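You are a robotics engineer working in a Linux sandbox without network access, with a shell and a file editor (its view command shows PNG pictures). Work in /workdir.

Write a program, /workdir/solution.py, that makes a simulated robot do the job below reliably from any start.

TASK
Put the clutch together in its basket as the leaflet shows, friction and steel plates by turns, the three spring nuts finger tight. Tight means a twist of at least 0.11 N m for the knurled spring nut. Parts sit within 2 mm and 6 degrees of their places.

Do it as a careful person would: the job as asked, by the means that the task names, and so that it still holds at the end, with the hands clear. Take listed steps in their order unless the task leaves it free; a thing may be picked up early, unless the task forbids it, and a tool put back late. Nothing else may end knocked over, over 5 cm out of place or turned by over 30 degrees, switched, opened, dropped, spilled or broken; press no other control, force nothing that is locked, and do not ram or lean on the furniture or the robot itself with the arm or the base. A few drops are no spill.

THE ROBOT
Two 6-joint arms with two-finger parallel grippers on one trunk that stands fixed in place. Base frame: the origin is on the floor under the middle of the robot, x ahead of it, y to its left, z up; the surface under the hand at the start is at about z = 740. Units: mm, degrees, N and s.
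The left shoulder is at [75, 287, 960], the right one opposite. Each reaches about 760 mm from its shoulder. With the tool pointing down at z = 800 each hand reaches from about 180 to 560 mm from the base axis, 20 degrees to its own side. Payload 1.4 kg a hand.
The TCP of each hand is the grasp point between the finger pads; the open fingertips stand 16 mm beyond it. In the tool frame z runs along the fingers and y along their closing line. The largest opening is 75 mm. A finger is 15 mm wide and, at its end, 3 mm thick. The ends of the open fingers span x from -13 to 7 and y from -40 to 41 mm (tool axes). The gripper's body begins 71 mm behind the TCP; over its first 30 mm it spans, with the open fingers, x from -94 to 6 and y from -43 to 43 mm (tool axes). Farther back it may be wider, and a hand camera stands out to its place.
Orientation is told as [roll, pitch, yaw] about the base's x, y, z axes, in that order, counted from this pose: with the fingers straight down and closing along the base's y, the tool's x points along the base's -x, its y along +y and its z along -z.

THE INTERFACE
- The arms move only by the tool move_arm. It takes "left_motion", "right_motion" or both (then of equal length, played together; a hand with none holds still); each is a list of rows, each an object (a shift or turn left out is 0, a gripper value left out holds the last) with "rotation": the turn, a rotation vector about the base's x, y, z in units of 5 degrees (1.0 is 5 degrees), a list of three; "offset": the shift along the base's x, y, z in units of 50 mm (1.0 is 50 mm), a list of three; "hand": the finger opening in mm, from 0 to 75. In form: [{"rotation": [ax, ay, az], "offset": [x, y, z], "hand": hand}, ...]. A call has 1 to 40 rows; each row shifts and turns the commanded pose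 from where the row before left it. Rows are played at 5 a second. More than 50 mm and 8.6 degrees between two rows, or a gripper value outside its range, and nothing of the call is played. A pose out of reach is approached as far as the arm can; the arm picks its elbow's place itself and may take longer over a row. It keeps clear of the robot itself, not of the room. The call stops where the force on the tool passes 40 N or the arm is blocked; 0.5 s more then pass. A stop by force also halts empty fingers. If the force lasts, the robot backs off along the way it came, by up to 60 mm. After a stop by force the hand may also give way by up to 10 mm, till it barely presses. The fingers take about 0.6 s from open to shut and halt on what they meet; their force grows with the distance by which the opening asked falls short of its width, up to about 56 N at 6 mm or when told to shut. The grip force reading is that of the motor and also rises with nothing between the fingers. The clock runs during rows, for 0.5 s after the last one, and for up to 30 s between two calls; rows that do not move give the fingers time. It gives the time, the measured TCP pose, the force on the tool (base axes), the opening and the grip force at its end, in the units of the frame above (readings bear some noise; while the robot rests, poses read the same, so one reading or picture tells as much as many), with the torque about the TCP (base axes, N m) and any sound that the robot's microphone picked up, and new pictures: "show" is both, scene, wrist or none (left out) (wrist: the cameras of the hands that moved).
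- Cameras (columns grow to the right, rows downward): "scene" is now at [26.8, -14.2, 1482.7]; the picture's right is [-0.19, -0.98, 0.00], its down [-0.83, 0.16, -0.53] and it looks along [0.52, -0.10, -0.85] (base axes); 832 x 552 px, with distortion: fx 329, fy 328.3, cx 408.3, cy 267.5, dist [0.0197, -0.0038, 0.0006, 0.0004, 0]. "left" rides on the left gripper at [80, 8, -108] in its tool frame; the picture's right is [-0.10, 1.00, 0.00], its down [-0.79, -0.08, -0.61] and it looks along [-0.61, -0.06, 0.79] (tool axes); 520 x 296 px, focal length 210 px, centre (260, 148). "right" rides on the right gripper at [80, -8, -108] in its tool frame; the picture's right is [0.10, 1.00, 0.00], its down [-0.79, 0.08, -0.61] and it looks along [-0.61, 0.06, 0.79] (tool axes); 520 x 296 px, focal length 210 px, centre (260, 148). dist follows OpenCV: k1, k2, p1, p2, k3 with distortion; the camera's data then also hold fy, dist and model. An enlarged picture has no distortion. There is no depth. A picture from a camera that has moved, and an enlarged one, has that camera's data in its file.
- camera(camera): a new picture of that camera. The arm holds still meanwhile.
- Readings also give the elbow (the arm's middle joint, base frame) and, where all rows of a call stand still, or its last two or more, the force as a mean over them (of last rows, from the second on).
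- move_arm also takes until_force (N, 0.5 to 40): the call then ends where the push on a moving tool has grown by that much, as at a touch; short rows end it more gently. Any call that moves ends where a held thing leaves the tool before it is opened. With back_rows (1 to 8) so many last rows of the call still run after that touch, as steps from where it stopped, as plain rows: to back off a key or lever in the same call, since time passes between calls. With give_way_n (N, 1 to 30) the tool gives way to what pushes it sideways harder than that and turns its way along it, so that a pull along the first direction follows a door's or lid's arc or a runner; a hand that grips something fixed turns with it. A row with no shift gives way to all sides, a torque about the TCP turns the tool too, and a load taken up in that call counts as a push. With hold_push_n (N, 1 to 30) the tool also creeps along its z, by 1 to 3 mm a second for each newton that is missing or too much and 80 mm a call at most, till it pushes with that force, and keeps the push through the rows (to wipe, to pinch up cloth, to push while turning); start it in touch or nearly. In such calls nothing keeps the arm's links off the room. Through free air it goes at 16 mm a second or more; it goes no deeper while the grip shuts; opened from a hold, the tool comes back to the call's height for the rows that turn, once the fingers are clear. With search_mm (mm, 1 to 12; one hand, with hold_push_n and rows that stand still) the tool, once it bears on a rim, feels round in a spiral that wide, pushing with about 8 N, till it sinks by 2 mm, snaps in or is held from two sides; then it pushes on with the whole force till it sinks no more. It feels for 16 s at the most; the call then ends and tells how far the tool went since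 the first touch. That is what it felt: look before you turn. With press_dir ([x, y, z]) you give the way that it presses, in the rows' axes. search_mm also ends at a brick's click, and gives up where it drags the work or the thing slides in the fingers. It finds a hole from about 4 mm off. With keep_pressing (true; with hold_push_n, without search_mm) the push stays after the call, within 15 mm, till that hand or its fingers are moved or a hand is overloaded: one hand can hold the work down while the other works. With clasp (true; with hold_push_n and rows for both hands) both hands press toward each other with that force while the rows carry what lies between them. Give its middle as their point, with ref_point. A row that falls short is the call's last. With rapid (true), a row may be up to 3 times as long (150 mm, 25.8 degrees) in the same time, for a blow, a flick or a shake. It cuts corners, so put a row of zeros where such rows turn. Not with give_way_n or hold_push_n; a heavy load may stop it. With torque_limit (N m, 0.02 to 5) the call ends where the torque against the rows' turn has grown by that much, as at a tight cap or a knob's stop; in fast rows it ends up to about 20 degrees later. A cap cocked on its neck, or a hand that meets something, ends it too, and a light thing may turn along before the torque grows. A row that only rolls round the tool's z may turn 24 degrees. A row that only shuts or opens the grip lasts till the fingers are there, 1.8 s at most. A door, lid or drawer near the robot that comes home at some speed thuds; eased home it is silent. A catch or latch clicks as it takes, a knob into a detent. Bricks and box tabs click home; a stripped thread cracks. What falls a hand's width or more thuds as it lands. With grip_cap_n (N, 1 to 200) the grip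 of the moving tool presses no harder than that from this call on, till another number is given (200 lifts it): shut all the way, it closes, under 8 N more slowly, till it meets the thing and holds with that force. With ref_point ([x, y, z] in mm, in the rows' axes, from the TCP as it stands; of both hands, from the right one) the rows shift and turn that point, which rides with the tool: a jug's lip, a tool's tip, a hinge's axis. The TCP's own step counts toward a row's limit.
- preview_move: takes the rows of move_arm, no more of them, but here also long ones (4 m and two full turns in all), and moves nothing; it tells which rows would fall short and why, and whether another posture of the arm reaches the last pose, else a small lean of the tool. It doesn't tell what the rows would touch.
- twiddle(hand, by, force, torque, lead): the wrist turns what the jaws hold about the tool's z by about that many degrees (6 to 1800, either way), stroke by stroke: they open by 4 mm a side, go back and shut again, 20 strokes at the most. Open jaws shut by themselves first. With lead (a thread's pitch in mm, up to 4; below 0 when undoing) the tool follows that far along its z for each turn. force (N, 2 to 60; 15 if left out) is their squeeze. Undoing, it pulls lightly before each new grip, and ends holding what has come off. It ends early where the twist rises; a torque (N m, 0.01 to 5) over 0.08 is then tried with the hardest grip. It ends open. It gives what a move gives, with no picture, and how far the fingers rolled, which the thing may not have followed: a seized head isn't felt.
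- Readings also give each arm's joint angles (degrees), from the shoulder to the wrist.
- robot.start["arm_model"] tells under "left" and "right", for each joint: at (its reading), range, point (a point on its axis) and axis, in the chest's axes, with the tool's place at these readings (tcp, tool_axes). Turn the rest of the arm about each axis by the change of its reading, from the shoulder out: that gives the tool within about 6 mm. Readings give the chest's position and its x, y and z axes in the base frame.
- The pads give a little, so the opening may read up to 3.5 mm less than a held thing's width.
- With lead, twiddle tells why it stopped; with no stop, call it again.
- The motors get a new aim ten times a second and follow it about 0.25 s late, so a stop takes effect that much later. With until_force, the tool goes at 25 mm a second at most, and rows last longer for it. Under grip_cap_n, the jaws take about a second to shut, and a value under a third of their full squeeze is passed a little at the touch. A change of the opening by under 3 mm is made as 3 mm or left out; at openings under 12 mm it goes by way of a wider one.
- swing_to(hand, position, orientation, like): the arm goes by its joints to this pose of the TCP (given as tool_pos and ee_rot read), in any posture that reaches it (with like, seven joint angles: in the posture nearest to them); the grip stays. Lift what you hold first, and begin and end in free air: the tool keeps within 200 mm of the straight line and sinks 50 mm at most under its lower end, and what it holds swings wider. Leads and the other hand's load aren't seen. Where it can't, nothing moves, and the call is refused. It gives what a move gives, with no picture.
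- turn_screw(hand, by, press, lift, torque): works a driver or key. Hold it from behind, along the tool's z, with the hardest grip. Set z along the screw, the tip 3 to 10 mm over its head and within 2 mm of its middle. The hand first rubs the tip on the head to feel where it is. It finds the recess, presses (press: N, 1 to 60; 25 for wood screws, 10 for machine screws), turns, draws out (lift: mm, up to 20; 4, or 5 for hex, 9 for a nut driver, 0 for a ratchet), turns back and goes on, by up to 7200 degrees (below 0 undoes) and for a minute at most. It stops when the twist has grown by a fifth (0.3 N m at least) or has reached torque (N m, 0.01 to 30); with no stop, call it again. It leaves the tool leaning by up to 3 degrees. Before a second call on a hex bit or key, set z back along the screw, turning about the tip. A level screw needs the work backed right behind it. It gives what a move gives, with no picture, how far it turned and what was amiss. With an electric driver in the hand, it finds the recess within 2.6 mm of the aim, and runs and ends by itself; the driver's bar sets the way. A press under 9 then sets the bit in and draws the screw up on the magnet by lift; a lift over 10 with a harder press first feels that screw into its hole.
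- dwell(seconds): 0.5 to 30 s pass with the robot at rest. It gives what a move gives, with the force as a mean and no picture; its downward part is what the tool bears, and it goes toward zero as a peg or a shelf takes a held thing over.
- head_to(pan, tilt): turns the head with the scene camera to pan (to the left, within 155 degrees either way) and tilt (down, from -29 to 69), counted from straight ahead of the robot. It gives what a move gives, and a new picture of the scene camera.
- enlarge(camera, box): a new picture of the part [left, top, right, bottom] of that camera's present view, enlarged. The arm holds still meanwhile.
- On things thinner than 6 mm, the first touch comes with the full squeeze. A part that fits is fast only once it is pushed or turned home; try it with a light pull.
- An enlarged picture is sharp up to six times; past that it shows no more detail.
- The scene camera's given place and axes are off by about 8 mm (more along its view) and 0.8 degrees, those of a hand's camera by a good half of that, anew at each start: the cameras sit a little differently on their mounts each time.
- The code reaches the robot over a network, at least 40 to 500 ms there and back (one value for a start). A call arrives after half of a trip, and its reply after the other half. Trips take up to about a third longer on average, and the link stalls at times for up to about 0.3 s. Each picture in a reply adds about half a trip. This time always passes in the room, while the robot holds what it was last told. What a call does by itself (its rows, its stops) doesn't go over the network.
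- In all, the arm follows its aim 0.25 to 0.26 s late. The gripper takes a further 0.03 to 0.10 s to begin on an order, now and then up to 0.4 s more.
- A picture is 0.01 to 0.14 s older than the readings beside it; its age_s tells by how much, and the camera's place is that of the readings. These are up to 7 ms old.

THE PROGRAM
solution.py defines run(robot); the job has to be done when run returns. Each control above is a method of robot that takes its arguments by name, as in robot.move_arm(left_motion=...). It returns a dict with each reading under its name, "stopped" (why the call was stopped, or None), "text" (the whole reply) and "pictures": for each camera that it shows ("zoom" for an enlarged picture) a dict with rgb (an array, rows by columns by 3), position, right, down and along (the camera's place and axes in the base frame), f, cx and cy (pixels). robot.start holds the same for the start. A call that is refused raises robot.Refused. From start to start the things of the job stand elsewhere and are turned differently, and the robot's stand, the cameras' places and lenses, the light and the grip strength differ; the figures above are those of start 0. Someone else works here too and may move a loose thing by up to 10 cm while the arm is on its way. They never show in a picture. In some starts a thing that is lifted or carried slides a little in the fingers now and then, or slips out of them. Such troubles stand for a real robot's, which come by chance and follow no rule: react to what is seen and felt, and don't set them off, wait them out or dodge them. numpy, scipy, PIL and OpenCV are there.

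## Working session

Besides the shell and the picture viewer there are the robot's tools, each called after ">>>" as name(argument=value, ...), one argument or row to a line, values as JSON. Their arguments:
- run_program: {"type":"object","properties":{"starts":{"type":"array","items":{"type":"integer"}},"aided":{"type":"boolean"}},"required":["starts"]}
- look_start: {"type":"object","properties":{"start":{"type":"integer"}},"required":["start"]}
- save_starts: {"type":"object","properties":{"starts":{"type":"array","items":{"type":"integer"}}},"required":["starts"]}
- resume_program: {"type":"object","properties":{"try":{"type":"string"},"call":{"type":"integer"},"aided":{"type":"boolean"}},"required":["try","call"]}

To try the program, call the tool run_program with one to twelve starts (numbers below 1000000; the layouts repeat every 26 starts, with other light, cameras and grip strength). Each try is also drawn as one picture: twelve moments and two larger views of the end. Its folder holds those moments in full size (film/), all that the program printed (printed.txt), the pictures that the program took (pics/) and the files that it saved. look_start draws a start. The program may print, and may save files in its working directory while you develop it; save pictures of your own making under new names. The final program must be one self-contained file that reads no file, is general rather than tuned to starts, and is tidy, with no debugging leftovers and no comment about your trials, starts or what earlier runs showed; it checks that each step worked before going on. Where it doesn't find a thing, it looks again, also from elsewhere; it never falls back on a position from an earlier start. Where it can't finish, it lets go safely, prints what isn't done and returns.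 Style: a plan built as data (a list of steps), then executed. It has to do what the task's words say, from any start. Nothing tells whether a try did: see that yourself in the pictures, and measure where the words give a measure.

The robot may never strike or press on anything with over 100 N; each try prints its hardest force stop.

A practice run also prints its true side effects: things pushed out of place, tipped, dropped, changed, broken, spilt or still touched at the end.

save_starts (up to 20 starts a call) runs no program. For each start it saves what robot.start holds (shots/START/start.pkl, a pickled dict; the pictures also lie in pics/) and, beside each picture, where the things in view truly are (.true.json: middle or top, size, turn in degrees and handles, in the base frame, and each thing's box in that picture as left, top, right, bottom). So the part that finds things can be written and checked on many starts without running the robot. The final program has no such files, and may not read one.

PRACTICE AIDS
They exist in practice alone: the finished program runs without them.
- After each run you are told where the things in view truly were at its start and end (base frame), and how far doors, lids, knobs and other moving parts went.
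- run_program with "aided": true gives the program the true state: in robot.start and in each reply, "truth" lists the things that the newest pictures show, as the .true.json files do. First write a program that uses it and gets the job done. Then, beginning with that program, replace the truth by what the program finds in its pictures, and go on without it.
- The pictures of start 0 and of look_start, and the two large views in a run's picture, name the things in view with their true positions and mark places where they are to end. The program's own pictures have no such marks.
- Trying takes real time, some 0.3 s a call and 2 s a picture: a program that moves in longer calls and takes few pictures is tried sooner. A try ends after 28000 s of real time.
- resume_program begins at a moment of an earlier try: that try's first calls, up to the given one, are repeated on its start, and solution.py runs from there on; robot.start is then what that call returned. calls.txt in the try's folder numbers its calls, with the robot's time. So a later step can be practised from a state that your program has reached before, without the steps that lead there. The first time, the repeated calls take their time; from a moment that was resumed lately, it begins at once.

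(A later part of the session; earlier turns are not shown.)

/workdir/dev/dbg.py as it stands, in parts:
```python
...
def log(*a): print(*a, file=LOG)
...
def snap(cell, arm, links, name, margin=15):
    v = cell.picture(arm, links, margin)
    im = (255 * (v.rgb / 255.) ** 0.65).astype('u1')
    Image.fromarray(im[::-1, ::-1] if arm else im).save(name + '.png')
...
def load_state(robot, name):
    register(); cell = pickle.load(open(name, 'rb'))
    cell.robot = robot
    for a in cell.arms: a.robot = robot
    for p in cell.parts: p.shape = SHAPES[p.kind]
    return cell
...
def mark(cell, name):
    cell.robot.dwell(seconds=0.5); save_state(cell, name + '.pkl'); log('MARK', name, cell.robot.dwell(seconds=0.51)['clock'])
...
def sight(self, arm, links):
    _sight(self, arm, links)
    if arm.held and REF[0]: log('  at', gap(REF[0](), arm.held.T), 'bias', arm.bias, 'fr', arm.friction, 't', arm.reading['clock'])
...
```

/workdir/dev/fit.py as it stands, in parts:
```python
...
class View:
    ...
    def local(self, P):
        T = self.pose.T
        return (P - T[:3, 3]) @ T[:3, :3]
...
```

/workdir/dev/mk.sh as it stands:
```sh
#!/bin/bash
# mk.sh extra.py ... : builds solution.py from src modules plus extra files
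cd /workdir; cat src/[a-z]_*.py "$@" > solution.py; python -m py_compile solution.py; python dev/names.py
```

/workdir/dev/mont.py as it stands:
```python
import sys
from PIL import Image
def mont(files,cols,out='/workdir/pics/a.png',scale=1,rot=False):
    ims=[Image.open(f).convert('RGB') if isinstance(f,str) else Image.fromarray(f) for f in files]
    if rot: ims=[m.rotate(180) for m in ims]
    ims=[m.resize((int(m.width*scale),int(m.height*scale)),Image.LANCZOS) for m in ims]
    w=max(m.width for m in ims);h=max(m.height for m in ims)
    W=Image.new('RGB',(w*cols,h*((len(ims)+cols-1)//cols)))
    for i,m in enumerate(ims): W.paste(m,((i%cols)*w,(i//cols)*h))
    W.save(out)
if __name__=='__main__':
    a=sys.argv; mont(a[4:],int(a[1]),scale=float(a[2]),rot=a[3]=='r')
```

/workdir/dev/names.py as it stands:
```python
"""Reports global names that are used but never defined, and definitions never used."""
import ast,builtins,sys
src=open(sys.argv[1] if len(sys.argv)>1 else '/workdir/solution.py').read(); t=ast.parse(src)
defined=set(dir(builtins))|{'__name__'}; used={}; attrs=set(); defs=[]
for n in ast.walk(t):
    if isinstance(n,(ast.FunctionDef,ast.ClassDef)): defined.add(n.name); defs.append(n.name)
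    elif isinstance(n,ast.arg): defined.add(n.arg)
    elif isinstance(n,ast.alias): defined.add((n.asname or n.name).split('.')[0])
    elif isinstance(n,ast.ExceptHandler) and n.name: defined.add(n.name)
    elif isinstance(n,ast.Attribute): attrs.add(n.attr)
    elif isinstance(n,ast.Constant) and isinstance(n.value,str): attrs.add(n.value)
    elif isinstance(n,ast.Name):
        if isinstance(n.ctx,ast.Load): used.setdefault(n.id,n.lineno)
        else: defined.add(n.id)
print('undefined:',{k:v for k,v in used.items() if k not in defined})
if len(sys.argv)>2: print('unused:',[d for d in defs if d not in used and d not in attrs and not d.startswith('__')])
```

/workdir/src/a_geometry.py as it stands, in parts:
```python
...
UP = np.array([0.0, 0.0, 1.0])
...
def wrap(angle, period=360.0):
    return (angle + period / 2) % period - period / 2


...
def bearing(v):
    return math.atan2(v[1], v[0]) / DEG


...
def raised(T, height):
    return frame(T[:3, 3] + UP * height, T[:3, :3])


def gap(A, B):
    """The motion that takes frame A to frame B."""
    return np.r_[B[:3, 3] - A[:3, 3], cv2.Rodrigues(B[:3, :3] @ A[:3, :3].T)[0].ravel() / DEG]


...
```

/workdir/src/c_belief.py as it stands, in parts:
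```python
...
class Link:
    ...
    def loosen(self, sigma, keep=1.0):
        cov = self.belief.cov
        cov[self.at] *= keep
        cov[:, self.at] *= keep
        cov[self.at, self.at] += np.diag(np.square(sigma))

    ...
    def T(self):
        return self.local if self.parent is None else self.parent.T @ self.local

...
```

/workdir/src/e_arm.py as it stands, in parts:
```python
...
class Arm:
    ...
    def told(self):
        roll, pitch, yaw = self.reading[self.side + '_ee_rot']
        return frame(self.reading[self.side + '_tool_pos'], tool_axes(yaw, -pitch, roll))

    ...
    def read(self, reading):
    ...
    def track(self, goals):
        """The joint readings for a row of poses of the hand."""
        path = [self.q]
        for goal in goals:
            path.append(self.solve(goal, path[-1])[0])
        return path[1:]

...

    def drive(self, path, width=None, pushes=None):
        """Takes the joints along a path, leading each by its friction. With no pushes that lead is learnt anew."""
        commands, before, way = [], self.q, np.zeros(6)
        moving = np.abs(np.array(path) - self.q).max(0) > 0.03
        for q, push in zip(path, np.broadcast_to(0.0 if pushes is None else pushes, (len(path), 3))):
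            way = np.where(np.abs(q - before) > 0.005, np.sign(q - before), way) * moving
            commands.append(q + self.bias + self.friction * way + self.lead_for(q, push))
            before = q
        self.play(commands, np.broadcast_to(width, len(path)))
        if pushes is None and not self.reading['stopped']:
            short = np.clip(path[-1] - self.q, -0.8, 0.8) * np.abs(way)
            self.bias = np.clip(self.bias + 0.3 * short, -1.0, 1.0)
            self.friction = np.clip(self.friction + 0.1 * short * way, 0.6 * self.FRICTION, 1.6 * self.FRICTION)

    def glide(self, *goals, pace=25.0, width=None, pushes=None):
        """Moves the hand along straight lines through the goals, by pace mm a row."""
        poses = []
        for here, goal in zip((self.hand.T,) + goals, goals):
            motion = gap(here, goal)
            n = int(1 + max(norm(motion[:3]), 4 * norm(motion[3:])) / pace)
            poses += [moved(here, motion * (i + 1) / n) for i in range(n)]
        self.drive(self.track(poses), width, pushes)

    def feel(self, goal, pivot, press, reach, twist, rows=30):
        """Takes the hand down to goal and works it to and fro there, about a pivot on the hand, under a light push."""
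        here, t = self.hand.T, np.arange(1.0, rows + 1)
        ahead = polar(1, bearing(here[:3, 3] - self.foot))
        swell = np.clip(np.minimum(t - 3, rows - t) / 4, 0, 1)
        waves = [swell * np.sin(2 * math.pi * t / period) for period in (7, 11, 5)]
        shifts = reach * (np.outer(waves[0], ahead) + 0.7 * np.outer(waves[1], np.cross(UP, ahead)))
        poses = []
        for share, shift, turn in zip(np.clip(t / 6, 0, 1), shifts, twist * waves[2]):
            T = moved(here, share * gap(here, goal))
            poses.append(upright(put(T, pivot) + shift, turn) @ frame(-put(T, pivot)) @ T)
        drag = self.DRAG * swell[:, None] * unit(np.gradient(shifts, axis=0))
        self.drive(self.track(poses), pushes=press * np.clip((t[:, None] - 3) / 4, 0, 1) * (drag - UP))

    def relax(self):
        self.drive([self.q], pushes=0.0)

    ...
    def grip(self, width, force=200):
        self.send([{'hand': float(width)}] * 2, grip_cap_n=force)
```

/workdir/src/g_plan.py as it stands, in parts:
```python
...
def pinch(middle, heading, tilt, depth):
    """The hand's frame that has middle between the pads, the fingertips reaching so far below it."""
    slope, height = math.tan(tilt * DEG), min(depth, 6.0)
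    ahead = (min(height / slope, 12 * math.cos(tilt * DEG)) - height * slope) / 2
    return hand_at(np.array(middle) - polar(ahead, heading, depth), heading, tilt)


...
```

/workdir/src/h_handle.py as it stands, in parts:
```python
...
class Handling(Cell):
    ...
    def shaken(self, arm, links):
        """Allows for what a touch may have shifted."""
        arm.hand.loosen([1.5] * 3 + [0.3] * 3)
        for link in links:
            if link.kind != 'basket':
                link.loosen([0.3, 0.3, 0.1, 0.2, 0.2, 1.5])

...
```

```bash
cd /workdir; for s in 3 1; do echo "-- $s"; grep -E "^(=====|SET|stance|LOOK|  STROKE|STOP|SOUND)" runs/020_start$s/log.txt | sed 's/  */ /g; s/\.0,/,/g; s/\.0\]/]/g' | cut -c1-190; done
```

```text
-- 3
===== hub left 1.3 tilt 35 34.0
SET hub True [ 0.28 0.4 0.63 -0.02 -0.16 0.01] in hand [ 0.08 0.24 1.28 -0.32 -1.09 0.55] elbow 36
===== pressure plate right 1.2 tilt 28 50.3
SET pressure plate True [-0.22 -0.55 -4.7 -0.1 0.65 -0.12] in hand [ 0.65 -0.07 0.05 0.25 1.98 -0.17] elbow 87
===== spring right 0.6 tilt 20 197.9
SET spring True [ 0.38 0.1 -2.76 0. 0.12 -0.07] in hand [-1.5 0.19 1.7 0.1 -1.17 0.43] elbow 69
===== spring right 0.6 tilt 20 251.3
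SET spring True [-0.18 0.04 -3.24 -0. 0.02 -0.68] in hand [-1.04 0.35 0.85 -0.9 -0.05 0.39] elbow 78
===== spring right 0.6 tilt 28 293.2
SET spring True [ 0.37 0.46 -5.85 -0.19 0.16 0.07] in hand [ 0.75 0.24 -0.82 -0.22 0.71 -0.2 ] elbow 78
===== nut right 0.1 tilt 20 341.2
SET nut True [ 0.42 0.52 0.43 0.14 0.21 -0.01] in hand [ 1.34 -0.1 -0.24 -0.13 0.43 0.21] elbow 70
stance 1.5659381038251035 left -50.640799461380574 35
 STROKE 15 17.0 12.8 lag [-0. 0.19 -0.31 0.32 -0.19 -0.56] M [0.05, -0.09, 0.15] F [0.3, -1.7, 0.1]
LOOK stroke [ 0.3 -0.33 9.85] [([515, -100, 811], 30, 0), ([504, -81, 840], 82, 0)] hand [2.74 1.13 0.78] t 419.5
 STROKE 15 17.0 14.0 lag [ 0. 0.02 -0.21 0.31 -0.3 -0.51] M [-0.05, -0.14, 0.13] F [-14, 8.3, 0.7]
LOOK stroke [ 0.34 -0.43 9.73] [([515, -100, 811], 29, 0), ([504, -80, 839], 23, 0)] hand [2.77 0.88 0.07] t 430.2
 STROKE 15 17.0 14.5 lag [-0.11 -0.13 0.22 -0.07 -0.2 -0.38] M [-0.08, -0.11, 0.13] F [-11.8, 7.3, 0.6]
LOOK stroke [ 0.43 -0.49 9.55] [([515, -100, 811], 29, 0), ([504, -80, 839], -36, 0)] hand [2.91 0.1 0.54] t 440.9
 STROKE 15 17.0 14.2 lag [-0.08 0.42 -0.94 0.73 -0.24 -0.51] M [0.01, -0.07, 0.13] F [-12.3, 5.8, -0.6]
LOOK stroke [ 0.53 -0.49 9.38] [([515, -100, 811], 29, 0), ([504, -80, 839], -95, 0)] hand [ 1.98 1.79 -2.74] t 451.9
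LOOK mid [ 0.48 -0.44 9.34] [([515, -100, 811], 29, 0), ([504, -80, 839], -95, 0)] hand [-0.64 -0.51 -3.68] t 454.8
LOOK roll 1.0 [ 0.51 -0.49 9.52] [([515, -100, 811], 28, 0), ([505, -80, 839], -97, 0)] hand [ 1.94 -0.7 5.92] t 465.8
LOOK roll 1.0 [ 0.55 -0.49 9.46] [([515, -100, 811], 29, 0), ([504, -80, 839], -96, 0)] hand [-0.29 2.61 1.89] t 474.2
LOOK roll 2.0 [ 0.59 -0.52 9.54] [([515, -100, 811], 28, 0), ([505, -80, 839], -99, 0)] hand [-1.73 -2.57 6.22] t 482.5
LOOK roll 2.0 [ 0.67 -0.53 9.59] [([515, -100, 811], 28, 0), ([505, -80, 839], -101, 0)] hand [1.96 2.28 2.88] t 490.9
LOOK roll 3.0 [ 0.78 -0.51 9.55] [([515, -100, 811], 28, 0), ([505, -80, 839], -101, 0)] hand [0.04 1.91 4.79] t 500.3
LOOK roll 3.0 [ 0.8 -0.59 9.58] [([515, -100, 811], 28, 0), ([505, -80, 839], -114, 0)] hand [0.62 0.27 4.25] t 509.8
LOOK roll 2.5 [ 0.85 -0.63 9.44] [([515, -100, 811], 28, 0), ([505, -80, 839], -140, 0)] hand [1.37 1.55 3.88] t 519.1
LOOK roll 2.5 [ 0.88 -0.62 9.44] [([515, -100, 811], 28, 0), ([505, -80, 839], -165, 0)] hand [0.84 0.67 2.48] t 528.8
 STROKE 10 17.5 6.6 lag [ 0.06 0.51 -0.51 0.21 -0.03 -0.29] M [0, -0.07, 0.19] F [-14.6, 8.6, 1.3]
LOOK stroke [ 0.89 -0.77 9.23] [([515, -101, 811], 29, 0), ([504, -81, 839], 144, 0)] hand [2.57 1.54 2.91] t 541.5
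 STROKE 10 17.0 11.3 lag [-0.05 0.22 -0.02 0.01 -0.44 -0.59] M [0.04, -0.06, 0.15] F [2.4, -2.3, 0.1]
LOOK stroke [ 1.02 -0.82 9.13] [([515, -100, 811], 28, 0), ([505, -80, 839], 85, 0)] hand [2.66 1.2 1.99] t 552.5
 STROKE 10 17.0 10.0 lag [ 0.01 0.47 -0.75 0.72 0.07 -0.49] M [-0.04, -0.08, 0.14] F [-7.3, 3.1, -0.3]
LOOK stroke [ 1.11 -0.87 8.9 ] [([515, -100, 811], 28, 0), ([505, -80, 838], 26, 0)] hand [2.95 0.28 1.71] t 563.6
 STROKE 10 17.0 9.8 lag [-0.06 -0.32 0.66 -0.59 -0.28 -0.41] M [-0.02, -0.14, 0.15] F [-12.3, 7.3, 0.4]
LOOK stroke [ 1.28 -0.94 8.77] [([515, -100, 811], 28, 0), ([505, -80, 838], -34, 0)] hand [ 2.33 1.76 -1.55] t 574.2
-- 1
===== hub left 2.1 tilt 46 36.5
SET hub True [-0.7 -0.43 0.44 0.08 0.13 0.21] in hand [-0.13 0.09 -0.44 0.08 -0.25 0.25] elbow 53
===== pressure plate right 3.2 tilt 46 55.2
SET pressure plate True [-0.69 -0.05 -2.68 0.42 -0.3 -0.22] in hand [-0.4 0.05 -0.61 -0.13 -0.59 0. ] elbow 40
===== spring left 1.1 tilt 41 115.4
SET spring True [ 0.8 -0.88 -2.39 0.04 0.09 0.84] in hand [-0.7 -0.2 1.3 0.71 5.99 -0.89] elbow 72
===== spring right 1.2 tilt 41 175.2
SET spring True [ 1.91 2.13 -2.11 0.08 -0.29 0.05] in hand [-1.3 0.58 0.83 1.5 5.62 -0.69] elbow 70
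===== spring right 1.8 tilt 50 317.7
SET spring True [ 1.58 1.5 -4.5 0.46 -0.3 0.08] in hand [ 1.83 0.68 -0.81 -0.57 1.59 1.18] elbow 59
===== nut left 0.8 tilt 41 249.4
SET nut True [ 0.24 0.19 0.18 -0.43 0.08 0.77] in hand [-0.84 0.08 -0.11 0.2 0.02 -0.1 ] elbow 57
stance 2.1402152128448932 left -27.246328774896465 41
 STROKE 15 17.0 15.0 lag [-0.03 0.11 -0.19 0.34 -0.03 -0.18] M [-0.11, -0.06, 0.01] F [-8.5, 2.6, 0.6]
LOOK stroke [ 0.7 -0.36 9.72] [([615, 0, 811], 30, 0), ([604, 20, 840], -69, 0)] hand [2.1 2.01 1.21] t 464.4
 STROKE 15 17.0 15.3 lag [-0.14 -0.23 0.23 -0.02 -0.32 -0.25] M [-0.06, -0.16, 0.1] F [-14.5, 4.4, -0.3]
LOOK stroke [ 0.79 -0.35 9.59] [([615, 0, 811], 30, 0), ([604, 20, 839], -129, 0)] hand [ 2.61 1.4 -0.39] t 475.8
 STROKE 15 17.0 13.7 lag [-0.09 0.42 -1.11 0.88 -0.45 -0.6 ] M [0.02, -0.05, 0.13] F [-11.9, 3.8, 0.1]
LOOK stroke [ 0.81 -0.36 9.47] [([615, 0, 811], 29, 0), ([604, 20, 839], 171, 0)] hand [ 1. 2.63 -2.52] t 487.1
 STROKE 15 17.0 15.8 lag [-0.07 -0.14 0.12 -0.04 -0.41 -0.34] M [-0.04, -0.14, 0.12] F [2.1, -1.3, 1.5]
LOOK stroke [ 0.78 -0.39 9.31] [([615, 0, 811], 29, 0), ([604, 20, 839], 111, 0)] hand [ 2.06 2.21 -0.54] t 498.7
LOOK mid [ 0.58 -0.3 9.28] [([615, 0, 811], 29, 0), ([604, 20, 839], 111, 0)] hand [-0.25 1.95 -2.73] t 502.0
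LOOK roll 1.0 [ 0.58 -0.16 9.29] [([615, 0, 811], 29, 0), ([604, 20, 839], 102, 0)] hand [2.48 1.31 2.63] t 513.7
LOOK roll 1.0 [ 0.51 -0.01 9.34] [([615, -1, 811], 29, 0), ([604, 19, 839], 101, 0)] hand [1.24 1.86 4.2 ] t 522.5
LOOK roll 2.0 [ 0.55 -0. 9.21] [([615, 0, 811], 28, 0), ([605, 20, 839], 57, 0)] hand [1.85 1.53 3. ] t 531.3
LOOK roll 2.0 [0.62 0.11 8.97] [([615, 0, 811], 31, 0), ([603, 20, 839], 17, 0)] hand [1.8 0.96 1.92] t 540.1
LOOK roll 3.0 [0.62 0.11 8.92] [([615, 0, 811], 28, 0), ([605, 20, 839], -32, 0)] hand [0.52 1.18 1.95] t 549.9
LOOK roll 3.0 [0.65 0.15 8.8 ] [([615, 0, 811], 28, 0), ([604, 20, 839], -74, 0)] hand [ 1.65 0.14 -0.55] t 559.9
LOOK roll 2.5 [0.7 0.2 8.76] [([615, 0, 811], 29, 0), ([604, 20, 838], -105, 0)] hand [3.75 0.88 4.89] t 569.7
LOOK roll 2.5 [0.71 0.24 8.6 ] [([615, 0, 811], 30, 0), ([604, 20, 838], -143, 0)] hand [ 4.46 -0.63 4.76] t 579.5
 STROKE 10 17.4 8.2 lag [-0.12 -1.41 2.63 -1.64 0.01 0.04] M [0.1, 0.07, 0.15] F [7.7, -4, 1]
LOOK stroke [0.77 0.32 8.5 ] [([614, 0, 811], 30, 0), ([603, 19, 838], 160, 0)] hand [ 3.34 0.47 -1.22] t 592.8
 STROKE 10 17.0 11.9 lag [-0.11 -0.51 0.78 -0.2 -0.28 -0.35] M [-0.05, -0.1, 0.13] F [-9, 3.3, 0.5]
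LOOK stroke [0.76 0.3 8.34] [([614, 0, 811], 29, 0), ([603, 19, 838], 104, 0)] hand [2.66 1.09 0.02] t 604.9
 STROKE 10 17.0 6.7 lag [-0.08 -0.71 1.29 -0.5 -0.04 -0.09] M [-0.06, -0.05, 0.16] F [-16.6, 5.1, 0.2]
LOOK stroke [0.7 0.22 8.31] [([615, -1, 811], 29, 0), ([604, 19, 838], 48, 0)] hand [2.96 0.69 0.73] t 616.7
 STROKE 10 17.0 11.8 lag [-0.06 -0.6 1.64 -0.96 0.01 -0.14] M [-0.05, -0.08, 0.11] F [-5.9, 1.3, 0.1]
LOOK stroke [0.68 0.18 8.09] [([615, 0, 811], 28, 0), ([604, 19, 838], -11, 0)] hand [2.89 0.64 2.78] t 629.4
```

```bash
cd /workdir && grep -n "MARK started" runs/020_start1/log.txt; grep -n "dwell" runs/020_start1/calls.txt | tail -5 | cut -c1-120
python - <<'E'
def sub(f,a,b,cnt=1):
    s=open(f).read(); assert a in s,(f,a); open(f,'w').write(s.replace(a,b,cnt))
sub('src/e_arm.py','''    def drive(self, path, width=None, pushes=None):
        """Takes the joints along a path, leading each by its friction. With no pushes that lead is learnt anew."""''','''    def drive(self, path, width=None, pushes=0.0, touching=False):
        """Takes the joints along a path, leading each by its friction. Where it ends in free air, the lead is learnt."""''')
sub('src/e_arm.py','np.broadcast_to(0.0 if pushes is None else pushes, (len(path), 3))','np.broadcast_to(pushes, (len(path), 3))')
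sub('src/e_arm.py',"if pushes is None and not self.reading['stopped']:","if not touching and not self.reading['stopped']:")
sub('src/e_arm.py',"pace=25.0, width=None, pushes=None):","pace=25.0, width=None):")
sub('src/e_arm.py',"self.drive(self.track(poses), width, pushes)","self.drive(self.track(poses), width)")
sub('src/e_arm.py',"* (drag - UP))","* (drag - UP), touching=True)")
sub('src/e_arm.py',"self.drive([self.q], pushes=0.0)","self.drive([self.q], touching=True)")
E
cat > dev/x9.py <<'E'
RECORD = False
def run(robot):
    cell = load_state(robot, '/workdir/runs/020_start1/started.pkl')
    basket = [p for p in cell.parts if p.kind == 'basket'][0]; hub = [p for p in cell.parts if p.kind == 'hub'][0]
    nut = [p for p in cell.parts if p.kind == 'nut' and p.parent is hub][0]
    arm = cell.arms[0]; heading, tilt = -27.2, 41; SW = 33
    around = lambda turn: pinch(nut.place + UP * 9.5, heading + turn, tilt, 6)
    def look(tag):
        cell.shaken(arm, [hub]); nut.loosen([.2, .2, .8, .2, .2, 0]); cell.sight(arm, [nut, basket, hub])
        t = [t for t in robot.camera(camera=arm.side)['truth'] if 'nut' in t['name'] and t['centre'][2] > 790 or 'hub' in t['name']]
        log('LOOK', tag, nut.local[:3, 3], [(a['centre'][2], a['yaw'], a['tilt']) for a in t], 'hand', gap(around(SW), arm.hand.T)[:3], 't', arm.reading['clock'])
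        return nut.local[2, 3]
    def back():
        now = wrap(bearing(arm.hand.T[:3, 1]) - bearing(around(0)[:3, 1]))
        arm.drive(arm.track(around(turn) for turn in np.linspace(now, SW, int(2 + (SW - now) / 7.5))))
    def strokes(count, shut):
        arc = arm.track(around(t) for t in np.linspace(SW, -SW, 9))
        cycle = [(arc[0], shut, 0)] + [(q, shut, 1.5) for q in arc[1:]] + [(arc[-1], shut, 0), (arc[-1], 25, 0)] + [(q, 25, 0) for q in arc[-2::-1]] + [(arc[0], 25, 0)]
        path, widths, press = zip(*cycle * count)
        t = arm.reading['clock']
        arm.drive(list(path), widths, -np.outer(press, UP)); log('  took %.1f' % (arm.reading['clock'] - t), arm.bias, arm.friction)
    def stroke(squeeze, press):
        back()
        arm.grip(0, squeeze); w, g = arm.width, arm.reading[arm.side + '_gripper_force']
        for a, b in ((SW, SW - 15), (SW - 15, 0), (0, -SW)):
            path = arm.track(around(turn) for turn in np.linspace(a, b, 5))
            arm.drive(path, pushes=-UP * press, touching=True)
            log('  STROKE', squeeze, w, g, 'lag', path[-1] - arm.q, 'M', arm.reading[arm.side + '_moment'], 'w', arm.width)
        arm.relax(); arm.grip(25); back()
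    arm.grip(25); back(); zs = [look('begin')]
    stroke(15, 1.5)
    for i in range(22):
        strokes(2, 16.5); strokes(2, 16.5); zs.append(look('run'))
        if i > 2 and zs[-3] - zs[-1] < 0.4: break
    mark(cell, 'down')
    snap(cell, arm, [nut], 'down', 20)
    for f in (6, 10, 15, 20, 30, 40, 200, 200): stroke(f, 1.5); look('tight')
    snap(cell, arm, [nut], 'tight', 20)
    arm.glide(raised(arm.hand.T, 45), pace=8)
E
dev/mk.sh dev/dbg.py dev/x9.py
```

```text
251:MARK started 506.1
257:257 434.4 s dwell
306:306 504.8 s dwell
307:307 506.1 s dwell
332:332 582.2 s dwell
333:333 583.6 s dwell
undefined: {}
```

>>> resume_program(
  try="020_start1",
  call=307,
  aided=true,
)

```text
start 1: the program ran to its end; ended at 911 s after 156 calls; force stops 0; side effects: none; picture: runs/021_start1/film.png
truly, at the start (base frame, mm): clutch hub middle [704.0, 169.0, 775.0], turned 11.0 degrees; friction plate middle [630.0, 305.0, 760.0], turned -90.0 degrees; steel clutch plate middle [630.0, -155.0, 759.0], turned -90.0 degrees; friction plate middle [465.0, 305.0, 760.0], turned -90.0 degrees; steel clutch plate middle [630.0, -305.0, 759.0], turned -90.0 degrees; friction plate middle [465.0, 155.0, 760.0], turned -90.0 degrees; pressure plate middle [404.0, -379.0, 759.0], turned 54.0 degrees; clutch spring middle [500.0, -90.0, 759.0], turned -90.0 degrees; clutch spring middle [537.0, -129.0, 759.0], turned -13.0 degrees; clutch spring middle [480.0, -190.0, 759.0], turned -172.0 degrees; knurled spring nut middle [405.0, -78.0, 755.0], turned -132.0 degrees; knurled spring nut middle [440.0, -116.0, 755.0], turned -94.0 degrees; knurled spring nut middle [424.0, -207.0, 755.0], turned 6.0 degrees; clutch parts board middle [545.0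, 0.0, 749.0], turned -90.0 degrees; clutch basket middle [615.0, 0.0, 778.0], turned -90.0 degrees
truly, at the end (base frame, mm): clutch hub middle [615.0, 0.0, 811.0], turned 27.0 degrees; friction plate middle [630.0, 305.0, 760.0], turned -90.0 degrees; steel clutch plate middle [630.0, -155.0, 759.0], turned -90.0 degrees; steel clutch plate middle [630.0, -305.0, 759.0], turned -90.0 degrees; friction plate middle [465.0, 155.0, 760.0], turned -90.0 degrees; pressure plate middle [614.0, 0.0, 813.0], turned 147.0 degrees; clutch spring middle [604.0, 20.0, 817.0], turned -80.0 degrees; clutch spring middle [603.0, -18.0, 817.0], turned -2.0 degrees; clutch spring middle [637.0, -1.0, 817.0], turned -139.0 degrees; knurled spring nut middle [405.0, -78.0, 755.0], turned -132.0 degrees; knurled spring nut middle [440.0, -116.0, 755.0], turned -94.0 degrees; knurled spring nut middle [605.0, 20.0, 834.0], turned -61.0 degrees; clutch basket middle [615.0, 0.0, 778.0], turned -90.0 degrees; clutch parts board middle [545.0, 0.0, 749.0], turned -90.0 degrees; leaflet middle [845.0, -207.0, 873.0], turned -85.0 degrees
```

```bash
cd /workdir; grep -E "^(LOOK|  STROKE|STOP|SOUND|MARK)" runs/021_start1/log.txt | sed 's/  */ /g; s/\.0,/,/g; s/\.0\]/]/g' | cut -c1-150; grep took runs/021_start1/log.txt | sed -n '1p;5p;$p'; python dev/mont.py 2 1.3 n runs/021_start1/down.png runs/021_start1/tight.png
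```

```text
LOOK begin [22.78 -0.21 47.62] [(811, 29, 0), (839, 111, 0)] hand [-0.56 0.79 0.51] t 509.6
 STROKE 15 16.6 16.1 lag [-0.05 -0.12 -0.09 -0.14 -0.12 -0.16] M [0.02, 0.02, 0.06] w 17.0
 STROKE 15 16.6 16.1 lag [-0. 0.04 -0.41 0.25 -0.16 -0.37] M [0.15, 0.14, 0.16] w 17.0
 STROKE 15 16.6 16.1 lag [ 0.01 -0.05 -0.39 0.01 -0.16 -0.31] M [0, -0.05, 0.08] w 16.6
LOOK run [22.73 -0.18 46.81] [(811, 30, 0), (838, 165, 0)] hand [-2.65 1.89 -1.71] t 549.1
LOOK run [22.7 -0.19 46.14] [(811, 30, 0), (838, -75, 0)] hand [-1.71 2.67 -2.01] t 574.5
LOOK run [22.67 -0.15 45.38] [(811, 31, 0), (837, 46, 0)] hand [-3.41 2.36 -3.86] t 599.6
LOOK run [22.75 -0.17 44.9 ] [(811, 30, 0), (836, 166, 0)] hand [-3.77 3.08 -6.59] t 624.7
LOOK run [22.79 -0.17 44.25] [(811, 31, 0), (836, -74, 0)] hand [-1.75 3.1 -4.44] t 649.9
LOOK run [22.86 -0.18 43.65] [(811, 31, 0), (835, 47, 0)] hand [-3.59 2.26 -6. ] t 674.4
LOOK run [22.89 -0.27 43.08] [(811, 30, 0), (834, 166, 0)] hand [-3.28 2.01 -2.34] t 699.5
LOOK run [23.01 -0.28 42.48] [(811, 29, 0), (834, -26, 0)] hand [-5.18 1.92 -7.94] t 724.6
STOPPED stopped in row 35 (left hand): the held thing left the tool; the commanded pose is now the measured one
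LOOK run [23.06 -0.29 42.54] [(811, 28, 0), (834, -26, 0)] hand [-3.4 2.55 -7.34] t 747.9
LOOK run [23.01 -0.27 42.63] [(811, 27, 0), (834, -37, 0)] hand [-0.99 1.47 -2.64] t 773.0
MARK down 777.1
 STROKE 6 17.0 6.8 lag [-0.14 -0.31 0.36 -0.2 -0.48 -0.4 ] M [0.02, 0.2, 0.14] w 17.4
 STROKE 6 17.0 6.8 lag [-0.13 -0.18 0.03 0. -0.31 -0.59] M [0, 0.15, 0.2] w 17.0
 STROKE 6 17.0 6.8 lag [ 0. 0.02 -0.53 0.34 -0.51 -0.38] M [-0.06, -0.07, 0.16] w 17.4
LOOK tight [22.97 -0.26 42.62] [(811, 27, 0), (834, -38, 0)] hand [-0.41 0.47 -0.37] t 793.2
 STROKE 10 17.0 12.1 lag [-0.09 0.03 -0.37 0.67 -0.38 -0.51] M [0.08, 0.07, 0.17] w 17.0
 STROKE 10 17.0 12.1 lag [-0.11 -0.02 -0.18 0.2 -0.63 -0.89] M [0.03, 0.03, 0.29] w 17.0
 STROKE 10 17.0 12.1 lag [ 0.02 0.01 -0.31 0.02 -0.58 -0.48] M [0.04, 0.01, 0.24] w 17.0
LOOK tight [22.92 -0.31 42.57] [(811, 27, 0), (834, -38, 0)] hand [-0.14 0. 1.17] t 810.6
 STROKE 15 17.0 16.1 lag [-0.07 -0.07 0.13 0.27 -0.48 -0.59] M [0.08, 0.07, 0.17] w 17.0
 STROKE 15 17.0 16.1 lag [-0.1 -0.07 0.24 -0.2 -0.72 -0.86] M [0.04, 0.08, 0.32] w 17.0
 STROKE 15 17.0 16.1 lag [-0.07 -0.33 0.75 -0.87 -0.68 -0.8 ] M [-0.03, -0.01, 0.18] w 17.0
LOOK tight [22.91 -0.33 42.55] [(811, 27, 0), (834, -40, 0)] hand [ 0.63 -0.44 0.52] t 827.1
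 STROKE 20 16.6 15.8 lag [-0.05 -0.15 0.02 0.36 -0.58 -0.54] M [0.08, 0.14, 0.19] w 17.0
 STROKE 20 16.6 15.8 lag [-0.14 -0.14 0.09 -0.03 -0.69 -0.99] M [0, 0.09, 0.18] w 17.0
 STROKE 20 16.6 15.8 lag [-0.12 0.34 -0.78 0.48 -0.7 -0.86] M [-0.12, -0.07, 0.28] w 17.0
LOOK tight [22.89 -0.35 42.54] [(811, 27, 0), (834, -40, 0)] hand [-0.15 0.14 1.76] t 843.8
 STROKE 30 16.6 25.8 lag [-0.11 -0.26 0.53 -0.2 -0.79 -1.1 ] M [0, 0.07, 0.22] w 16.6
 STROKE 30 16.6 25.8 lag [-0.12 -0.12 0.06 0.3 -0.65 -0.77] M [0.01, 0.04, 0.18] w 16.6
 STROKE 30 16.6 25.8 lag [-0.24 0.17 -0.4 0.36 -1.04 -0.86] M [-0.05, -0.1, 0.21] w 16.6
LOOK tight [22.91 -0.39 42.45] [(811, 27, 0), (834, -46, 0)] hand [-0.29 -0.23 0.59] t 859.5
 STROKE 40 16.6 33.8 lag [-0.13 0.07 -0.65 0.89 -0.97 -1.45] M [-0.07, 0.02, 0.3] w 16.6
 STROKE 40 16.6 33.8 lag [-0.11 -0.21 0.07 0.15 -0.51 -0.59] M [-0.1, -0.11, 0.17] w 16.6
 STROKE 40 16.6 33.8 lag [-0.19 0.11 -0.4 0.4 -0.86 -0.87] M [-0.05, 0, 0.17] w 16.6
LOOK tight [22.85 -0.42 42.44] [(811, 27, 0), (834, -50, 0)] hand [-0.06 -0.78 1.07] t 875.3
 STROKE 200 16.6 56.8 lag [-0.15 -0.02 0.09 0.04 -0.97 -1.61] M [0.03, 0.11, 0.37] w 16.3
 STROKE 200 16.6 56.8 lag [-0.29 -0.27 0.57 -0.23 -1.49 -1.89] M [0.02, 0, 0.38] w 16.6
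 STROKE 200 16.6 56.8 lag [-0.3 -0.19 0.35 -0.01 -1.15 -1.6 ] M [-0.05, -0.01, 0.25] w 16.6
LOOK tight [22.84 -0.43 42.44] [(811, 27, 0), (834, -60, 0)] hand [-0.5 0.88 0.05] t 891.6
 STROKE 200 16.6 56.7 lag [-0.05 0.06 -0.33 0.61 -0.56 -0.81] M [-0.06, 0.1, 0.16] w 16.6
 STROKE 200 16.6 56.7 lag [-0.13 -0.27 0.34 0.09 -1.15 -1.73] M [0.17, 0.09, 0.5] w 16.6
 STROKE 200 16.6 56.7 lag [-0.2 0.12 -0.49 0.47 -1.27 -1.68] M [-0.06, -0.01, 0.33] w 16.6
LOOK tight [22.81 -0.48 42.39] [(811, 27, 0), (834, -61, 0)] hand [-0.18 -0.04 -0.17] t 907.1
  took 11.6 [ 0.12  0.37 -1.    0.88  0.17  0.09] [0.16 1.1  0.67 0.72 0.41 0.42]
  took 13.3 [ 0.08  0.44 -1.    0.99  0.17  0.08] [0.15 1.12 0.67 0.79 0.41 0.41]
  took 11.8 [ 0.    0.16 -0.52  0.32  0.16  0.04] [0.13 1.03 0.51 0.81 0.4  0.4 ]
```

View /workdir/pics/a.png

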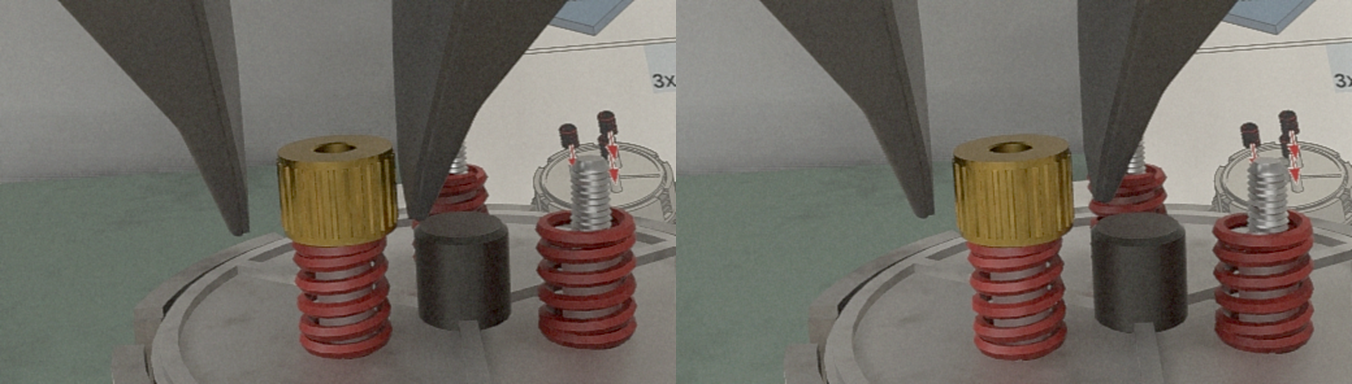

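```bash
cd /workdir && cat > dev/x10.py <<'E'
RECORD = False
def run(robot):
    cell = load_state(robot, '/workdir/runs/020_start1/started.pkl')
    basket = [p for p in cell.parts if p.kind == 'basket'][0]; hub = [p for p in cell.parts if p.kind == 'hub'][0]
    nut = [p for p in cell.parts if p.kind == 'nut' and p.parent is hub][0]
    arm = cell.arms[0]; heading, tilt = -27.2, 41; SW = 30; H = [9.5]
    around = lambda turn: pinch(nut.place + UP * H[0], heading + turn, tilt, 6)
    def back():
        now = wrap(bearing(arm.hand.T[:3, 1]) - bearing(around(0)[:3, 1]))
        arm.drive(arm.track(around(turn) for turn in np.linspace(now, SW, int(2 + (SW - now) / 7.5))))
    def strokes(count, shut, p):
        arc = arm.track(around(t) for t in np.linspace(SW, -SW, 9))
        cycle = [(arc[0], shut, 0)] + [(q, shut, p) for q in arc[1:]] + [(arc[-1], shut, 0), (arc[-1], 25, 0)] + [(q, 25, 0) for q in arc[-2::-1]] + [(arc[0], 25, 0)]
        path, widths, press = zip(*cycle * count)
        t = arm.reading['clock']
        arm.drive(list(path), widths, -np.outer(press, UP), touching=True)
        log('  took %.1f' % (arm.reading['clock'] - t), 'lag', path[-1] - arm.q, gap(arm.command, arm.told()), arm.reading['left_contact_force'])
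    arm.grip(25); back()
    log('bias', arm.bias, arm.friction)
    log('nut, press'); [strokes(2, 16.5, 1.5) for _ in range(3)]
    log(arm.reading['text']); log(list(arm.reading))
    log('nut, no press'); [strokes(2, 16.5, 0) for _ in range(3)]
    arm.glide(raised(arm.hand.T, 45), pace=8); H[0] += 45; back()
    log('bias', arm.bias, arm.friction)
    log('air, no grip'); [strokes(2, 25, 0) for _ in range(3)]
    log('air, grip'); [strokes(2, 16.5, 0) for _ in range(3)]
E
dev/mk.sh dev/dbg.py dev/x10.py
```

```text
undefined: {}
```

>>> resume_program(
  try="020_start1",
  call=307,
)

```text
start 1: the program ran to its end; ended at 632 s after 27 calls; force stops 0; side effects: none; picture: runs/022_start1/film.png
truly, at the start (base frame, mm): clutch hub middle [704.0, 169.0, 775.0], turned 11.0 degrees; friction plate middle [630.0, 305.0, 760.0], turned -90.0 degrees; steel clutch plate middle [630.0, -155.0, 759.0], turned -90.0 degrees; friction plate middle [465.0, 305.0, 760.0], turned -90.0 degrees; steel clutch plate middle [630.0, -305.0, 759.0], turned -90.0 degrees; friction plate middle [465.0, 155.0, 760.0], turned -90.0 degrees; pressure plate middle [404.0, -379.0, 759.0], turned 54.0 degrees; clutch spring middle [500.0, -90.0, 759.0], turned -90.0 degrees; clutch spring middle [537.0, -129.0, 759.0], turned -13.0 degrees; clutch spring middle [480.0, -190.0, 759.0], turned -172.0 degrees; knurled spring nut middle [405.0, -78.0, 755.0], turned -132.0 degrees; knurled spring nut middle [440.0, -116.0, 755.0], turned -94.0 degrees; knurled spring nut middle [424.0, -207.0, 755.0], turned 6.0 degrees; clutch parts board middle [545.0, 0.0, 749.0], turned -90.0 degrees; clutch basket middle [615.0, 0.0, 778.0], turned -90.0 degrees
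truly, at the end (base frame, mm): clutch hub middle [615.0, 0.0, 811.0], turned 27.0 degrees; steel clutch plate middle [630.0, -155.0, 759.0], turned -90.0 degrees; steel clutch plate middle [630.0, -305.0, 759.0], turned -90.0 degrees; friction plate middle [465.0, 155.0, 760.0], turned -90.0 degrees; pressure plate middle [615.0, -1.0, 813.0], turned 147.0 degrees; clutch spring middle [604.0, 19.0, 817.0], turned -78.0 degrees; clutch spring middle [604.0, -19.0, 817.0], turned -3.0 degrees; clutch spring middle [638.0, -1.0, 817.0], turned -138.0 degrees; knurled spring nut middle [405.0, -78.0, 755.0], turned -132.0 degrees; knurled spring nut middle [440.0, -116.0, 755.0], turned -94.0 degrees; knurled spring nut middle [605.0, 20.0, 837.0], turned -130.0 degrees; clutch basket middle [615.0, 0.0, 778.0], turned -90.0 degrees; clutch parts board middle [545.0, 0.0, 749.0], turned -90.0 degrees; leaflet middle [845.0, -207.0, 873.0], turned -85.0 degrees
```

```bash
cd /workdir; sed 's/  */ /g' runs/022_start1/log.txt | cut -c1-260
```

```text
bias [ 0.14 0.24 -1. 0.72 0.12 0.11] [0.17 1.06 0.66 0.66 0.39 0.42]
nut, press
STOPPED stopped in row 5 (left hand): the held thing left the tool; the commanded pose is now the measured one
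 took 2.2 lag [ 2.69 5.43 -11.2 10.13 13.04 17.23] [0. 0. 0. 0. 0. 0.] [-1.5, 1.0, 1.0]
 took 11.4 lag [ 0.11 0.05 0.19 -0.36 0.36 0.27] [ 1.55 2.02 5.88 -0.57 -0.31 -0.67] [-8.7, 6.1, -0.4]
 took 10.4 lag [ 0.06 0.09 0.08 -0.08 0.47 0.3 ] [ 1.78 0.93 6.05 -0.74 -0.44 -0.8 ] [-8.5, 7.2, -0.7]
clock: 533.3
left_tool_pos: [598.7, 17.7, 853.5]
left_ee_rot: [2.6, -40.5, 0.8]
left_contact_force: [-8.5, 7.2, -0.7]
left_moment: [-0.1, -0.05, -0.05]
left_width: 25.2
left_gripper_force: 0.1
left_joint angles: [32.1, 62.4, 0.0, 44.3, 38.9, 112.9, 26.6]
left_elbow: [274.9, 164.9, 1082.1]
right_tool_pos: [267.5, -459.9, 992.8]
right_ee_rot: [0.9, 2.4, -40.8]
right_contact_force: [0.7, -0.6, -0.5]
right_moment: [-0.01, 0.03, 0.0]
right_width: 18.9
right_gripper_force: 0.0
right_joint angles: [-38.6, 9.6, 0.0, 91.8, 81.0, 89.0, 2.2]
right_elbow: [110.0, -340.0, 1219.9]
left joints allow a turn about the tool's z of: [150.0, -90.0]
chest position: [0.0, -0.2, 959.9]
chest axes: [[1.0, 0.0, 0.0], [0.0, 1.0, 0.0], [0.0, 0.0, 1.0]]
head pan, tilt: [-6.9, 56.4]
['stopped', 'text', 'clock', 'left_tool_pos', 'left_ee_rot', 'left_contact_force', 'left_moment', 'left_width', 'left_gripper_force', 'left_joint angles', 'left_elbow', 'right_tool_pos', 'right_ee_rot', 'right_contact_force', 'right_moment', 'right_width', 'ri
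nut, no press
 took 10.4 lag [ 0.02 0.46 -0.69 0.53 0.21 0.81] [ 1.8 1.67 6.45 -0.34 -0.72 -1.08] [-7.3, 6.1, 0.0]
 took 10.6 lag [ 0.03 0.25 -0.27 0.44 0.24 0.47] [ 2.57 0.89 6.61 -0.64 -0.81 -0.84] [-8.9, 7.1, 0.4]
 took 11.0 lag [ 0.03 0.89 -1.41 0.98 0.3 0.57] [ 1.37 1.59 7.01 -0.64 -0.81 -0.94] [-7.8, 5.4, -1.0]
bias [ 0.23 0.29 -1. 0.84 0.33 0.34] [0.17 1.07 0.67 0.7 0.35 0.41]
air, no grip
 took 10.3 lag [ 0.05 0.54 -1.49 0.49 0.13 0.43] [ 1.14 3.11 3.18 -0.22 -0.21 -0.89] [3.0, -1.2, 1.6]
 took 10.2 lag [ 0.03 0.56 -0.43 0.1 0.1 0.4 ] [ 2.69 1.98 9.15 -0.58 -0.81 -0.88] [4.8, -2.6, 1.6]
 took 10.4 lag [-0.08 0.25 -1.19 0.4 0.01 0.12] [ 0.89 1.88 1.85 -0.29 -0.2 -0.72] [2.5, -1.2, 1.3]
air, grip
 took 11.0 lag [ 0.05 0.42 -0.27 -0.18 -0.1 -0.02] [ 2.44 2.71 8.35 -0.58 -0.71 -0.43] [-1.4, 1.3, 0.4]
 took 10.8 lag [ 0.06 0.15 0.11 -0.14 0.08 0.3 ] [ 3.14 2.02 7.78 -0.57 -0.72 -0.76] [-7.5, 4.6, -1.6]
 took 10.8 lag [ 0.12 0.06 0.59 -0.41 0.11 0.16] [ 3.73 2.25 9.32 -0.74 -0.82 -0.61] [-1.4, 2.2, -0.1]
```

```bash
cd /workdir && cat > solution.py <<'E'
import numpy as np
np.set_printoptions(precision=1, suppress=True, linewidth=200)
def run(robot):
    out=open('log.txt','w')
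    def mv(rows):
        r=robot.move_arm(left_motion=rows); return np.array(r['left_tool_pos']+r['left_ee_rot'])
    def sh(v): return {'offset':[float(x)/50 for x in v]}
    def home():
        mv([sh([-10,-10,10])]*3); return mv([sh([5,5,-5])]*6)
    mv([sh([20,15,0])]*6)
    print('home',*[home() for _ in range(3)],file=out)
    for name,step in(('0.2mm',0.2),('0.02mm',0.02)):
        for _ in range(1 if step>.1 else 5): mv([sh([0,step,0])]*40)
        print(name,home(),file=out)
    rng=np.random.default_rng(0)
    for k in range(8):
        d=rng.normal(size=(39,3))*3; d=np.vstack([d,-d.sum(0)/1]) if np.linalg.norm(d.sum(0))<45 else d-d.mean(0)
        mv([sh(v) for v in d]); print('random shifts',home(),file=out)
    for k in range(6):
        a=rng.normal(size=3)*.2+[0,0,1.2]; v=rng.normal(size=3)*.05
        mv(([{'rotation':list(a),'offset':list(v)}]*5+[{'rotation':list(-a),'offset':list(-v)}]*5)*4); print('turns',home(),file=out)
    for k in range(4):
        mv(([sh([4,0,0])]*3+[{'hand':16.5}]+[sh([-4,0,0])]*3+[{'hand':25}])*5); print('grips',home(),file=out)
    out.close()
E
```

```text
(no output)
```

>>> run_program(
  starts=[1],
  aided=true,
)

```text
start 1: the program ran to its end; ended at 304 s after 71 calls; force stops 0; side effects: none; picture: runs/023_start1/film.png
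truly, at the start (base frame, mm): clutch hub middle [704.0, 169.0, 775.0], turned 11.0 degrees; friction plate middle [630.0, 305.0, 760.0], turned -90.0 degrees; steel clutch plate middle [630.0, -155.0, 759.0], turned -90.0 degrees; friction plate middle [465.0, 305.0, 760.0], turned -90.0 degrees; steel clutch plate middle [630.0, -305.0, 759.0], turned -90.0 degrees; friction plate middle [465.0, 155.0, 760.0], turned -90.0 degrees; pressure plate middle [404.0, -379.0, 759.0], turned 54.0 degrees; clutch spring middle [500.0, -90.0, 759.0], turned -90.0 degrees; clutch spring middle [537.0, -129.0, 759.0], turned -13.0 degrees; clutch spring middle [480.0, -190.0, 759.0], turned -172.0 degrees; knurled spring nut middle [405.0, -78.0, 755.0], turned -132.0 degrees; knurled spring nut middle [440.0, -116.0, 755.0], turned -94.0 degrees; knurled spring nut middle [424.0, -207.0, 755.0], turned 6.0 degrees; clutch parts board middle [545.0, 0.0, 749.0], turned -90.0 degrees; clutch basket middle [615.0, 0.0, 778.0], turned -90.0 degrees
truly, at the end (base frame, mm): clutch hub middle [704.0, 169.0, 775.0], turned 11.0 degrees; friction plate middle [630.0, 305.0, 760.0], turned -90.0 degrees; steel clutch plate middle [630.0, -155.0, 759.0], turned -90.0 degrees; friction plate middle [465.0, 305.0, 760.0], turned -90.0 degrees; steel clutch plate middle [630.0, -305.0, 759.0], turned -90.0 degrees; friction plate middle [465.0, 155.0, 760.0], turned -90.0 degrees; pressure plate middle [404.0, -379.0, 759.0], turned 54.0 degrees; clutch spring middle [500.0, -90.0, 759.0], turned -90.0 degrees; clutch spring middle [537.0, -129.0, 759.0], turned -13.0 degrees; clutch spring middle [480.0, -190.0, 759.0], turned -172.0 degrees; knurled spring nut middle [405.0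, -78.0, 755.0], turned -132.0 degrees; knurled spring nut middle [440.0, -116.0, 755.0], turned -94.0 degrees; knurled spring nut middle [424.0, -207.0, 755.0], turned 6.0 degrees; clutch parts board middle [545.0, 0.0, 749.0], turned -90.0 degrees; clutch basket middle [615.0, 0.0, 778.0], turned -90.0 degrees
```

```bash
cd /workdir; sed 's/  */ /g' runs/023_start1/log.txt | cut -c1-200
```

```text
home [461.1 221.3 952.9 -0.5 -0.1 -0.2] [460.9 221.4 952.1 -0.5 0. -0.2] [461.2 221.3 952.7 -0.5 -0.1 -0.2]
0.2mm [461.7 229.6 953.4 -0.5 -0.3 -0.1]
0.02mm [461.8 229.5 953.2 -0.5 -0.4 -0.1]
random shifts [460.6 229.3 952.7 -0.5 0. -0.1]
random shifts [461.8 229.4 953. -0.5 -0.2 -0.1]
random shifts [461.2 229.7 952.4 -0.5 -0.2 -0.1]
random shifts [461.4 230.5 953. -0.5 -0.2 -0.2]
random shifts [461.2 229.7 952.3 -0.5 0. -0.1]
random shifts [461. 229.1 952.9 -0.5 0. -0.1]
random shifts [462.2 229.6 953. -0.5 -0.3 -0.1]
random shifts [461. 229.4 952.7 -0.5 -0.1 -0.1]
turns [461.8 228.9 952.7 -0.6 -0.2 0. ]
turns [460.9 227.5 952.3 -0.8 0. -0.1]
turns [460.7 226.5 952.3 -1.4 0.1 -0.2]
turns [460.7 226.2 952.5 -1.4 0. -0.2]
turns [460.7 225.8 953.2 -1.3 0. -0.2]
turns [461.6 228.3 952.7 -0.4 -0.2 -0.1]
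grips [461. 229. 953.1 -0.5 -0.2 0. ]
grips [462.1 228.7 953.3 -0.6 -0.4 -0.1]
grips [461.3 229. 952.4 -0.6 -0.1 0. ]
grips [461.1 229.4 952.8 -0.8 -0.2 -0.2]
```

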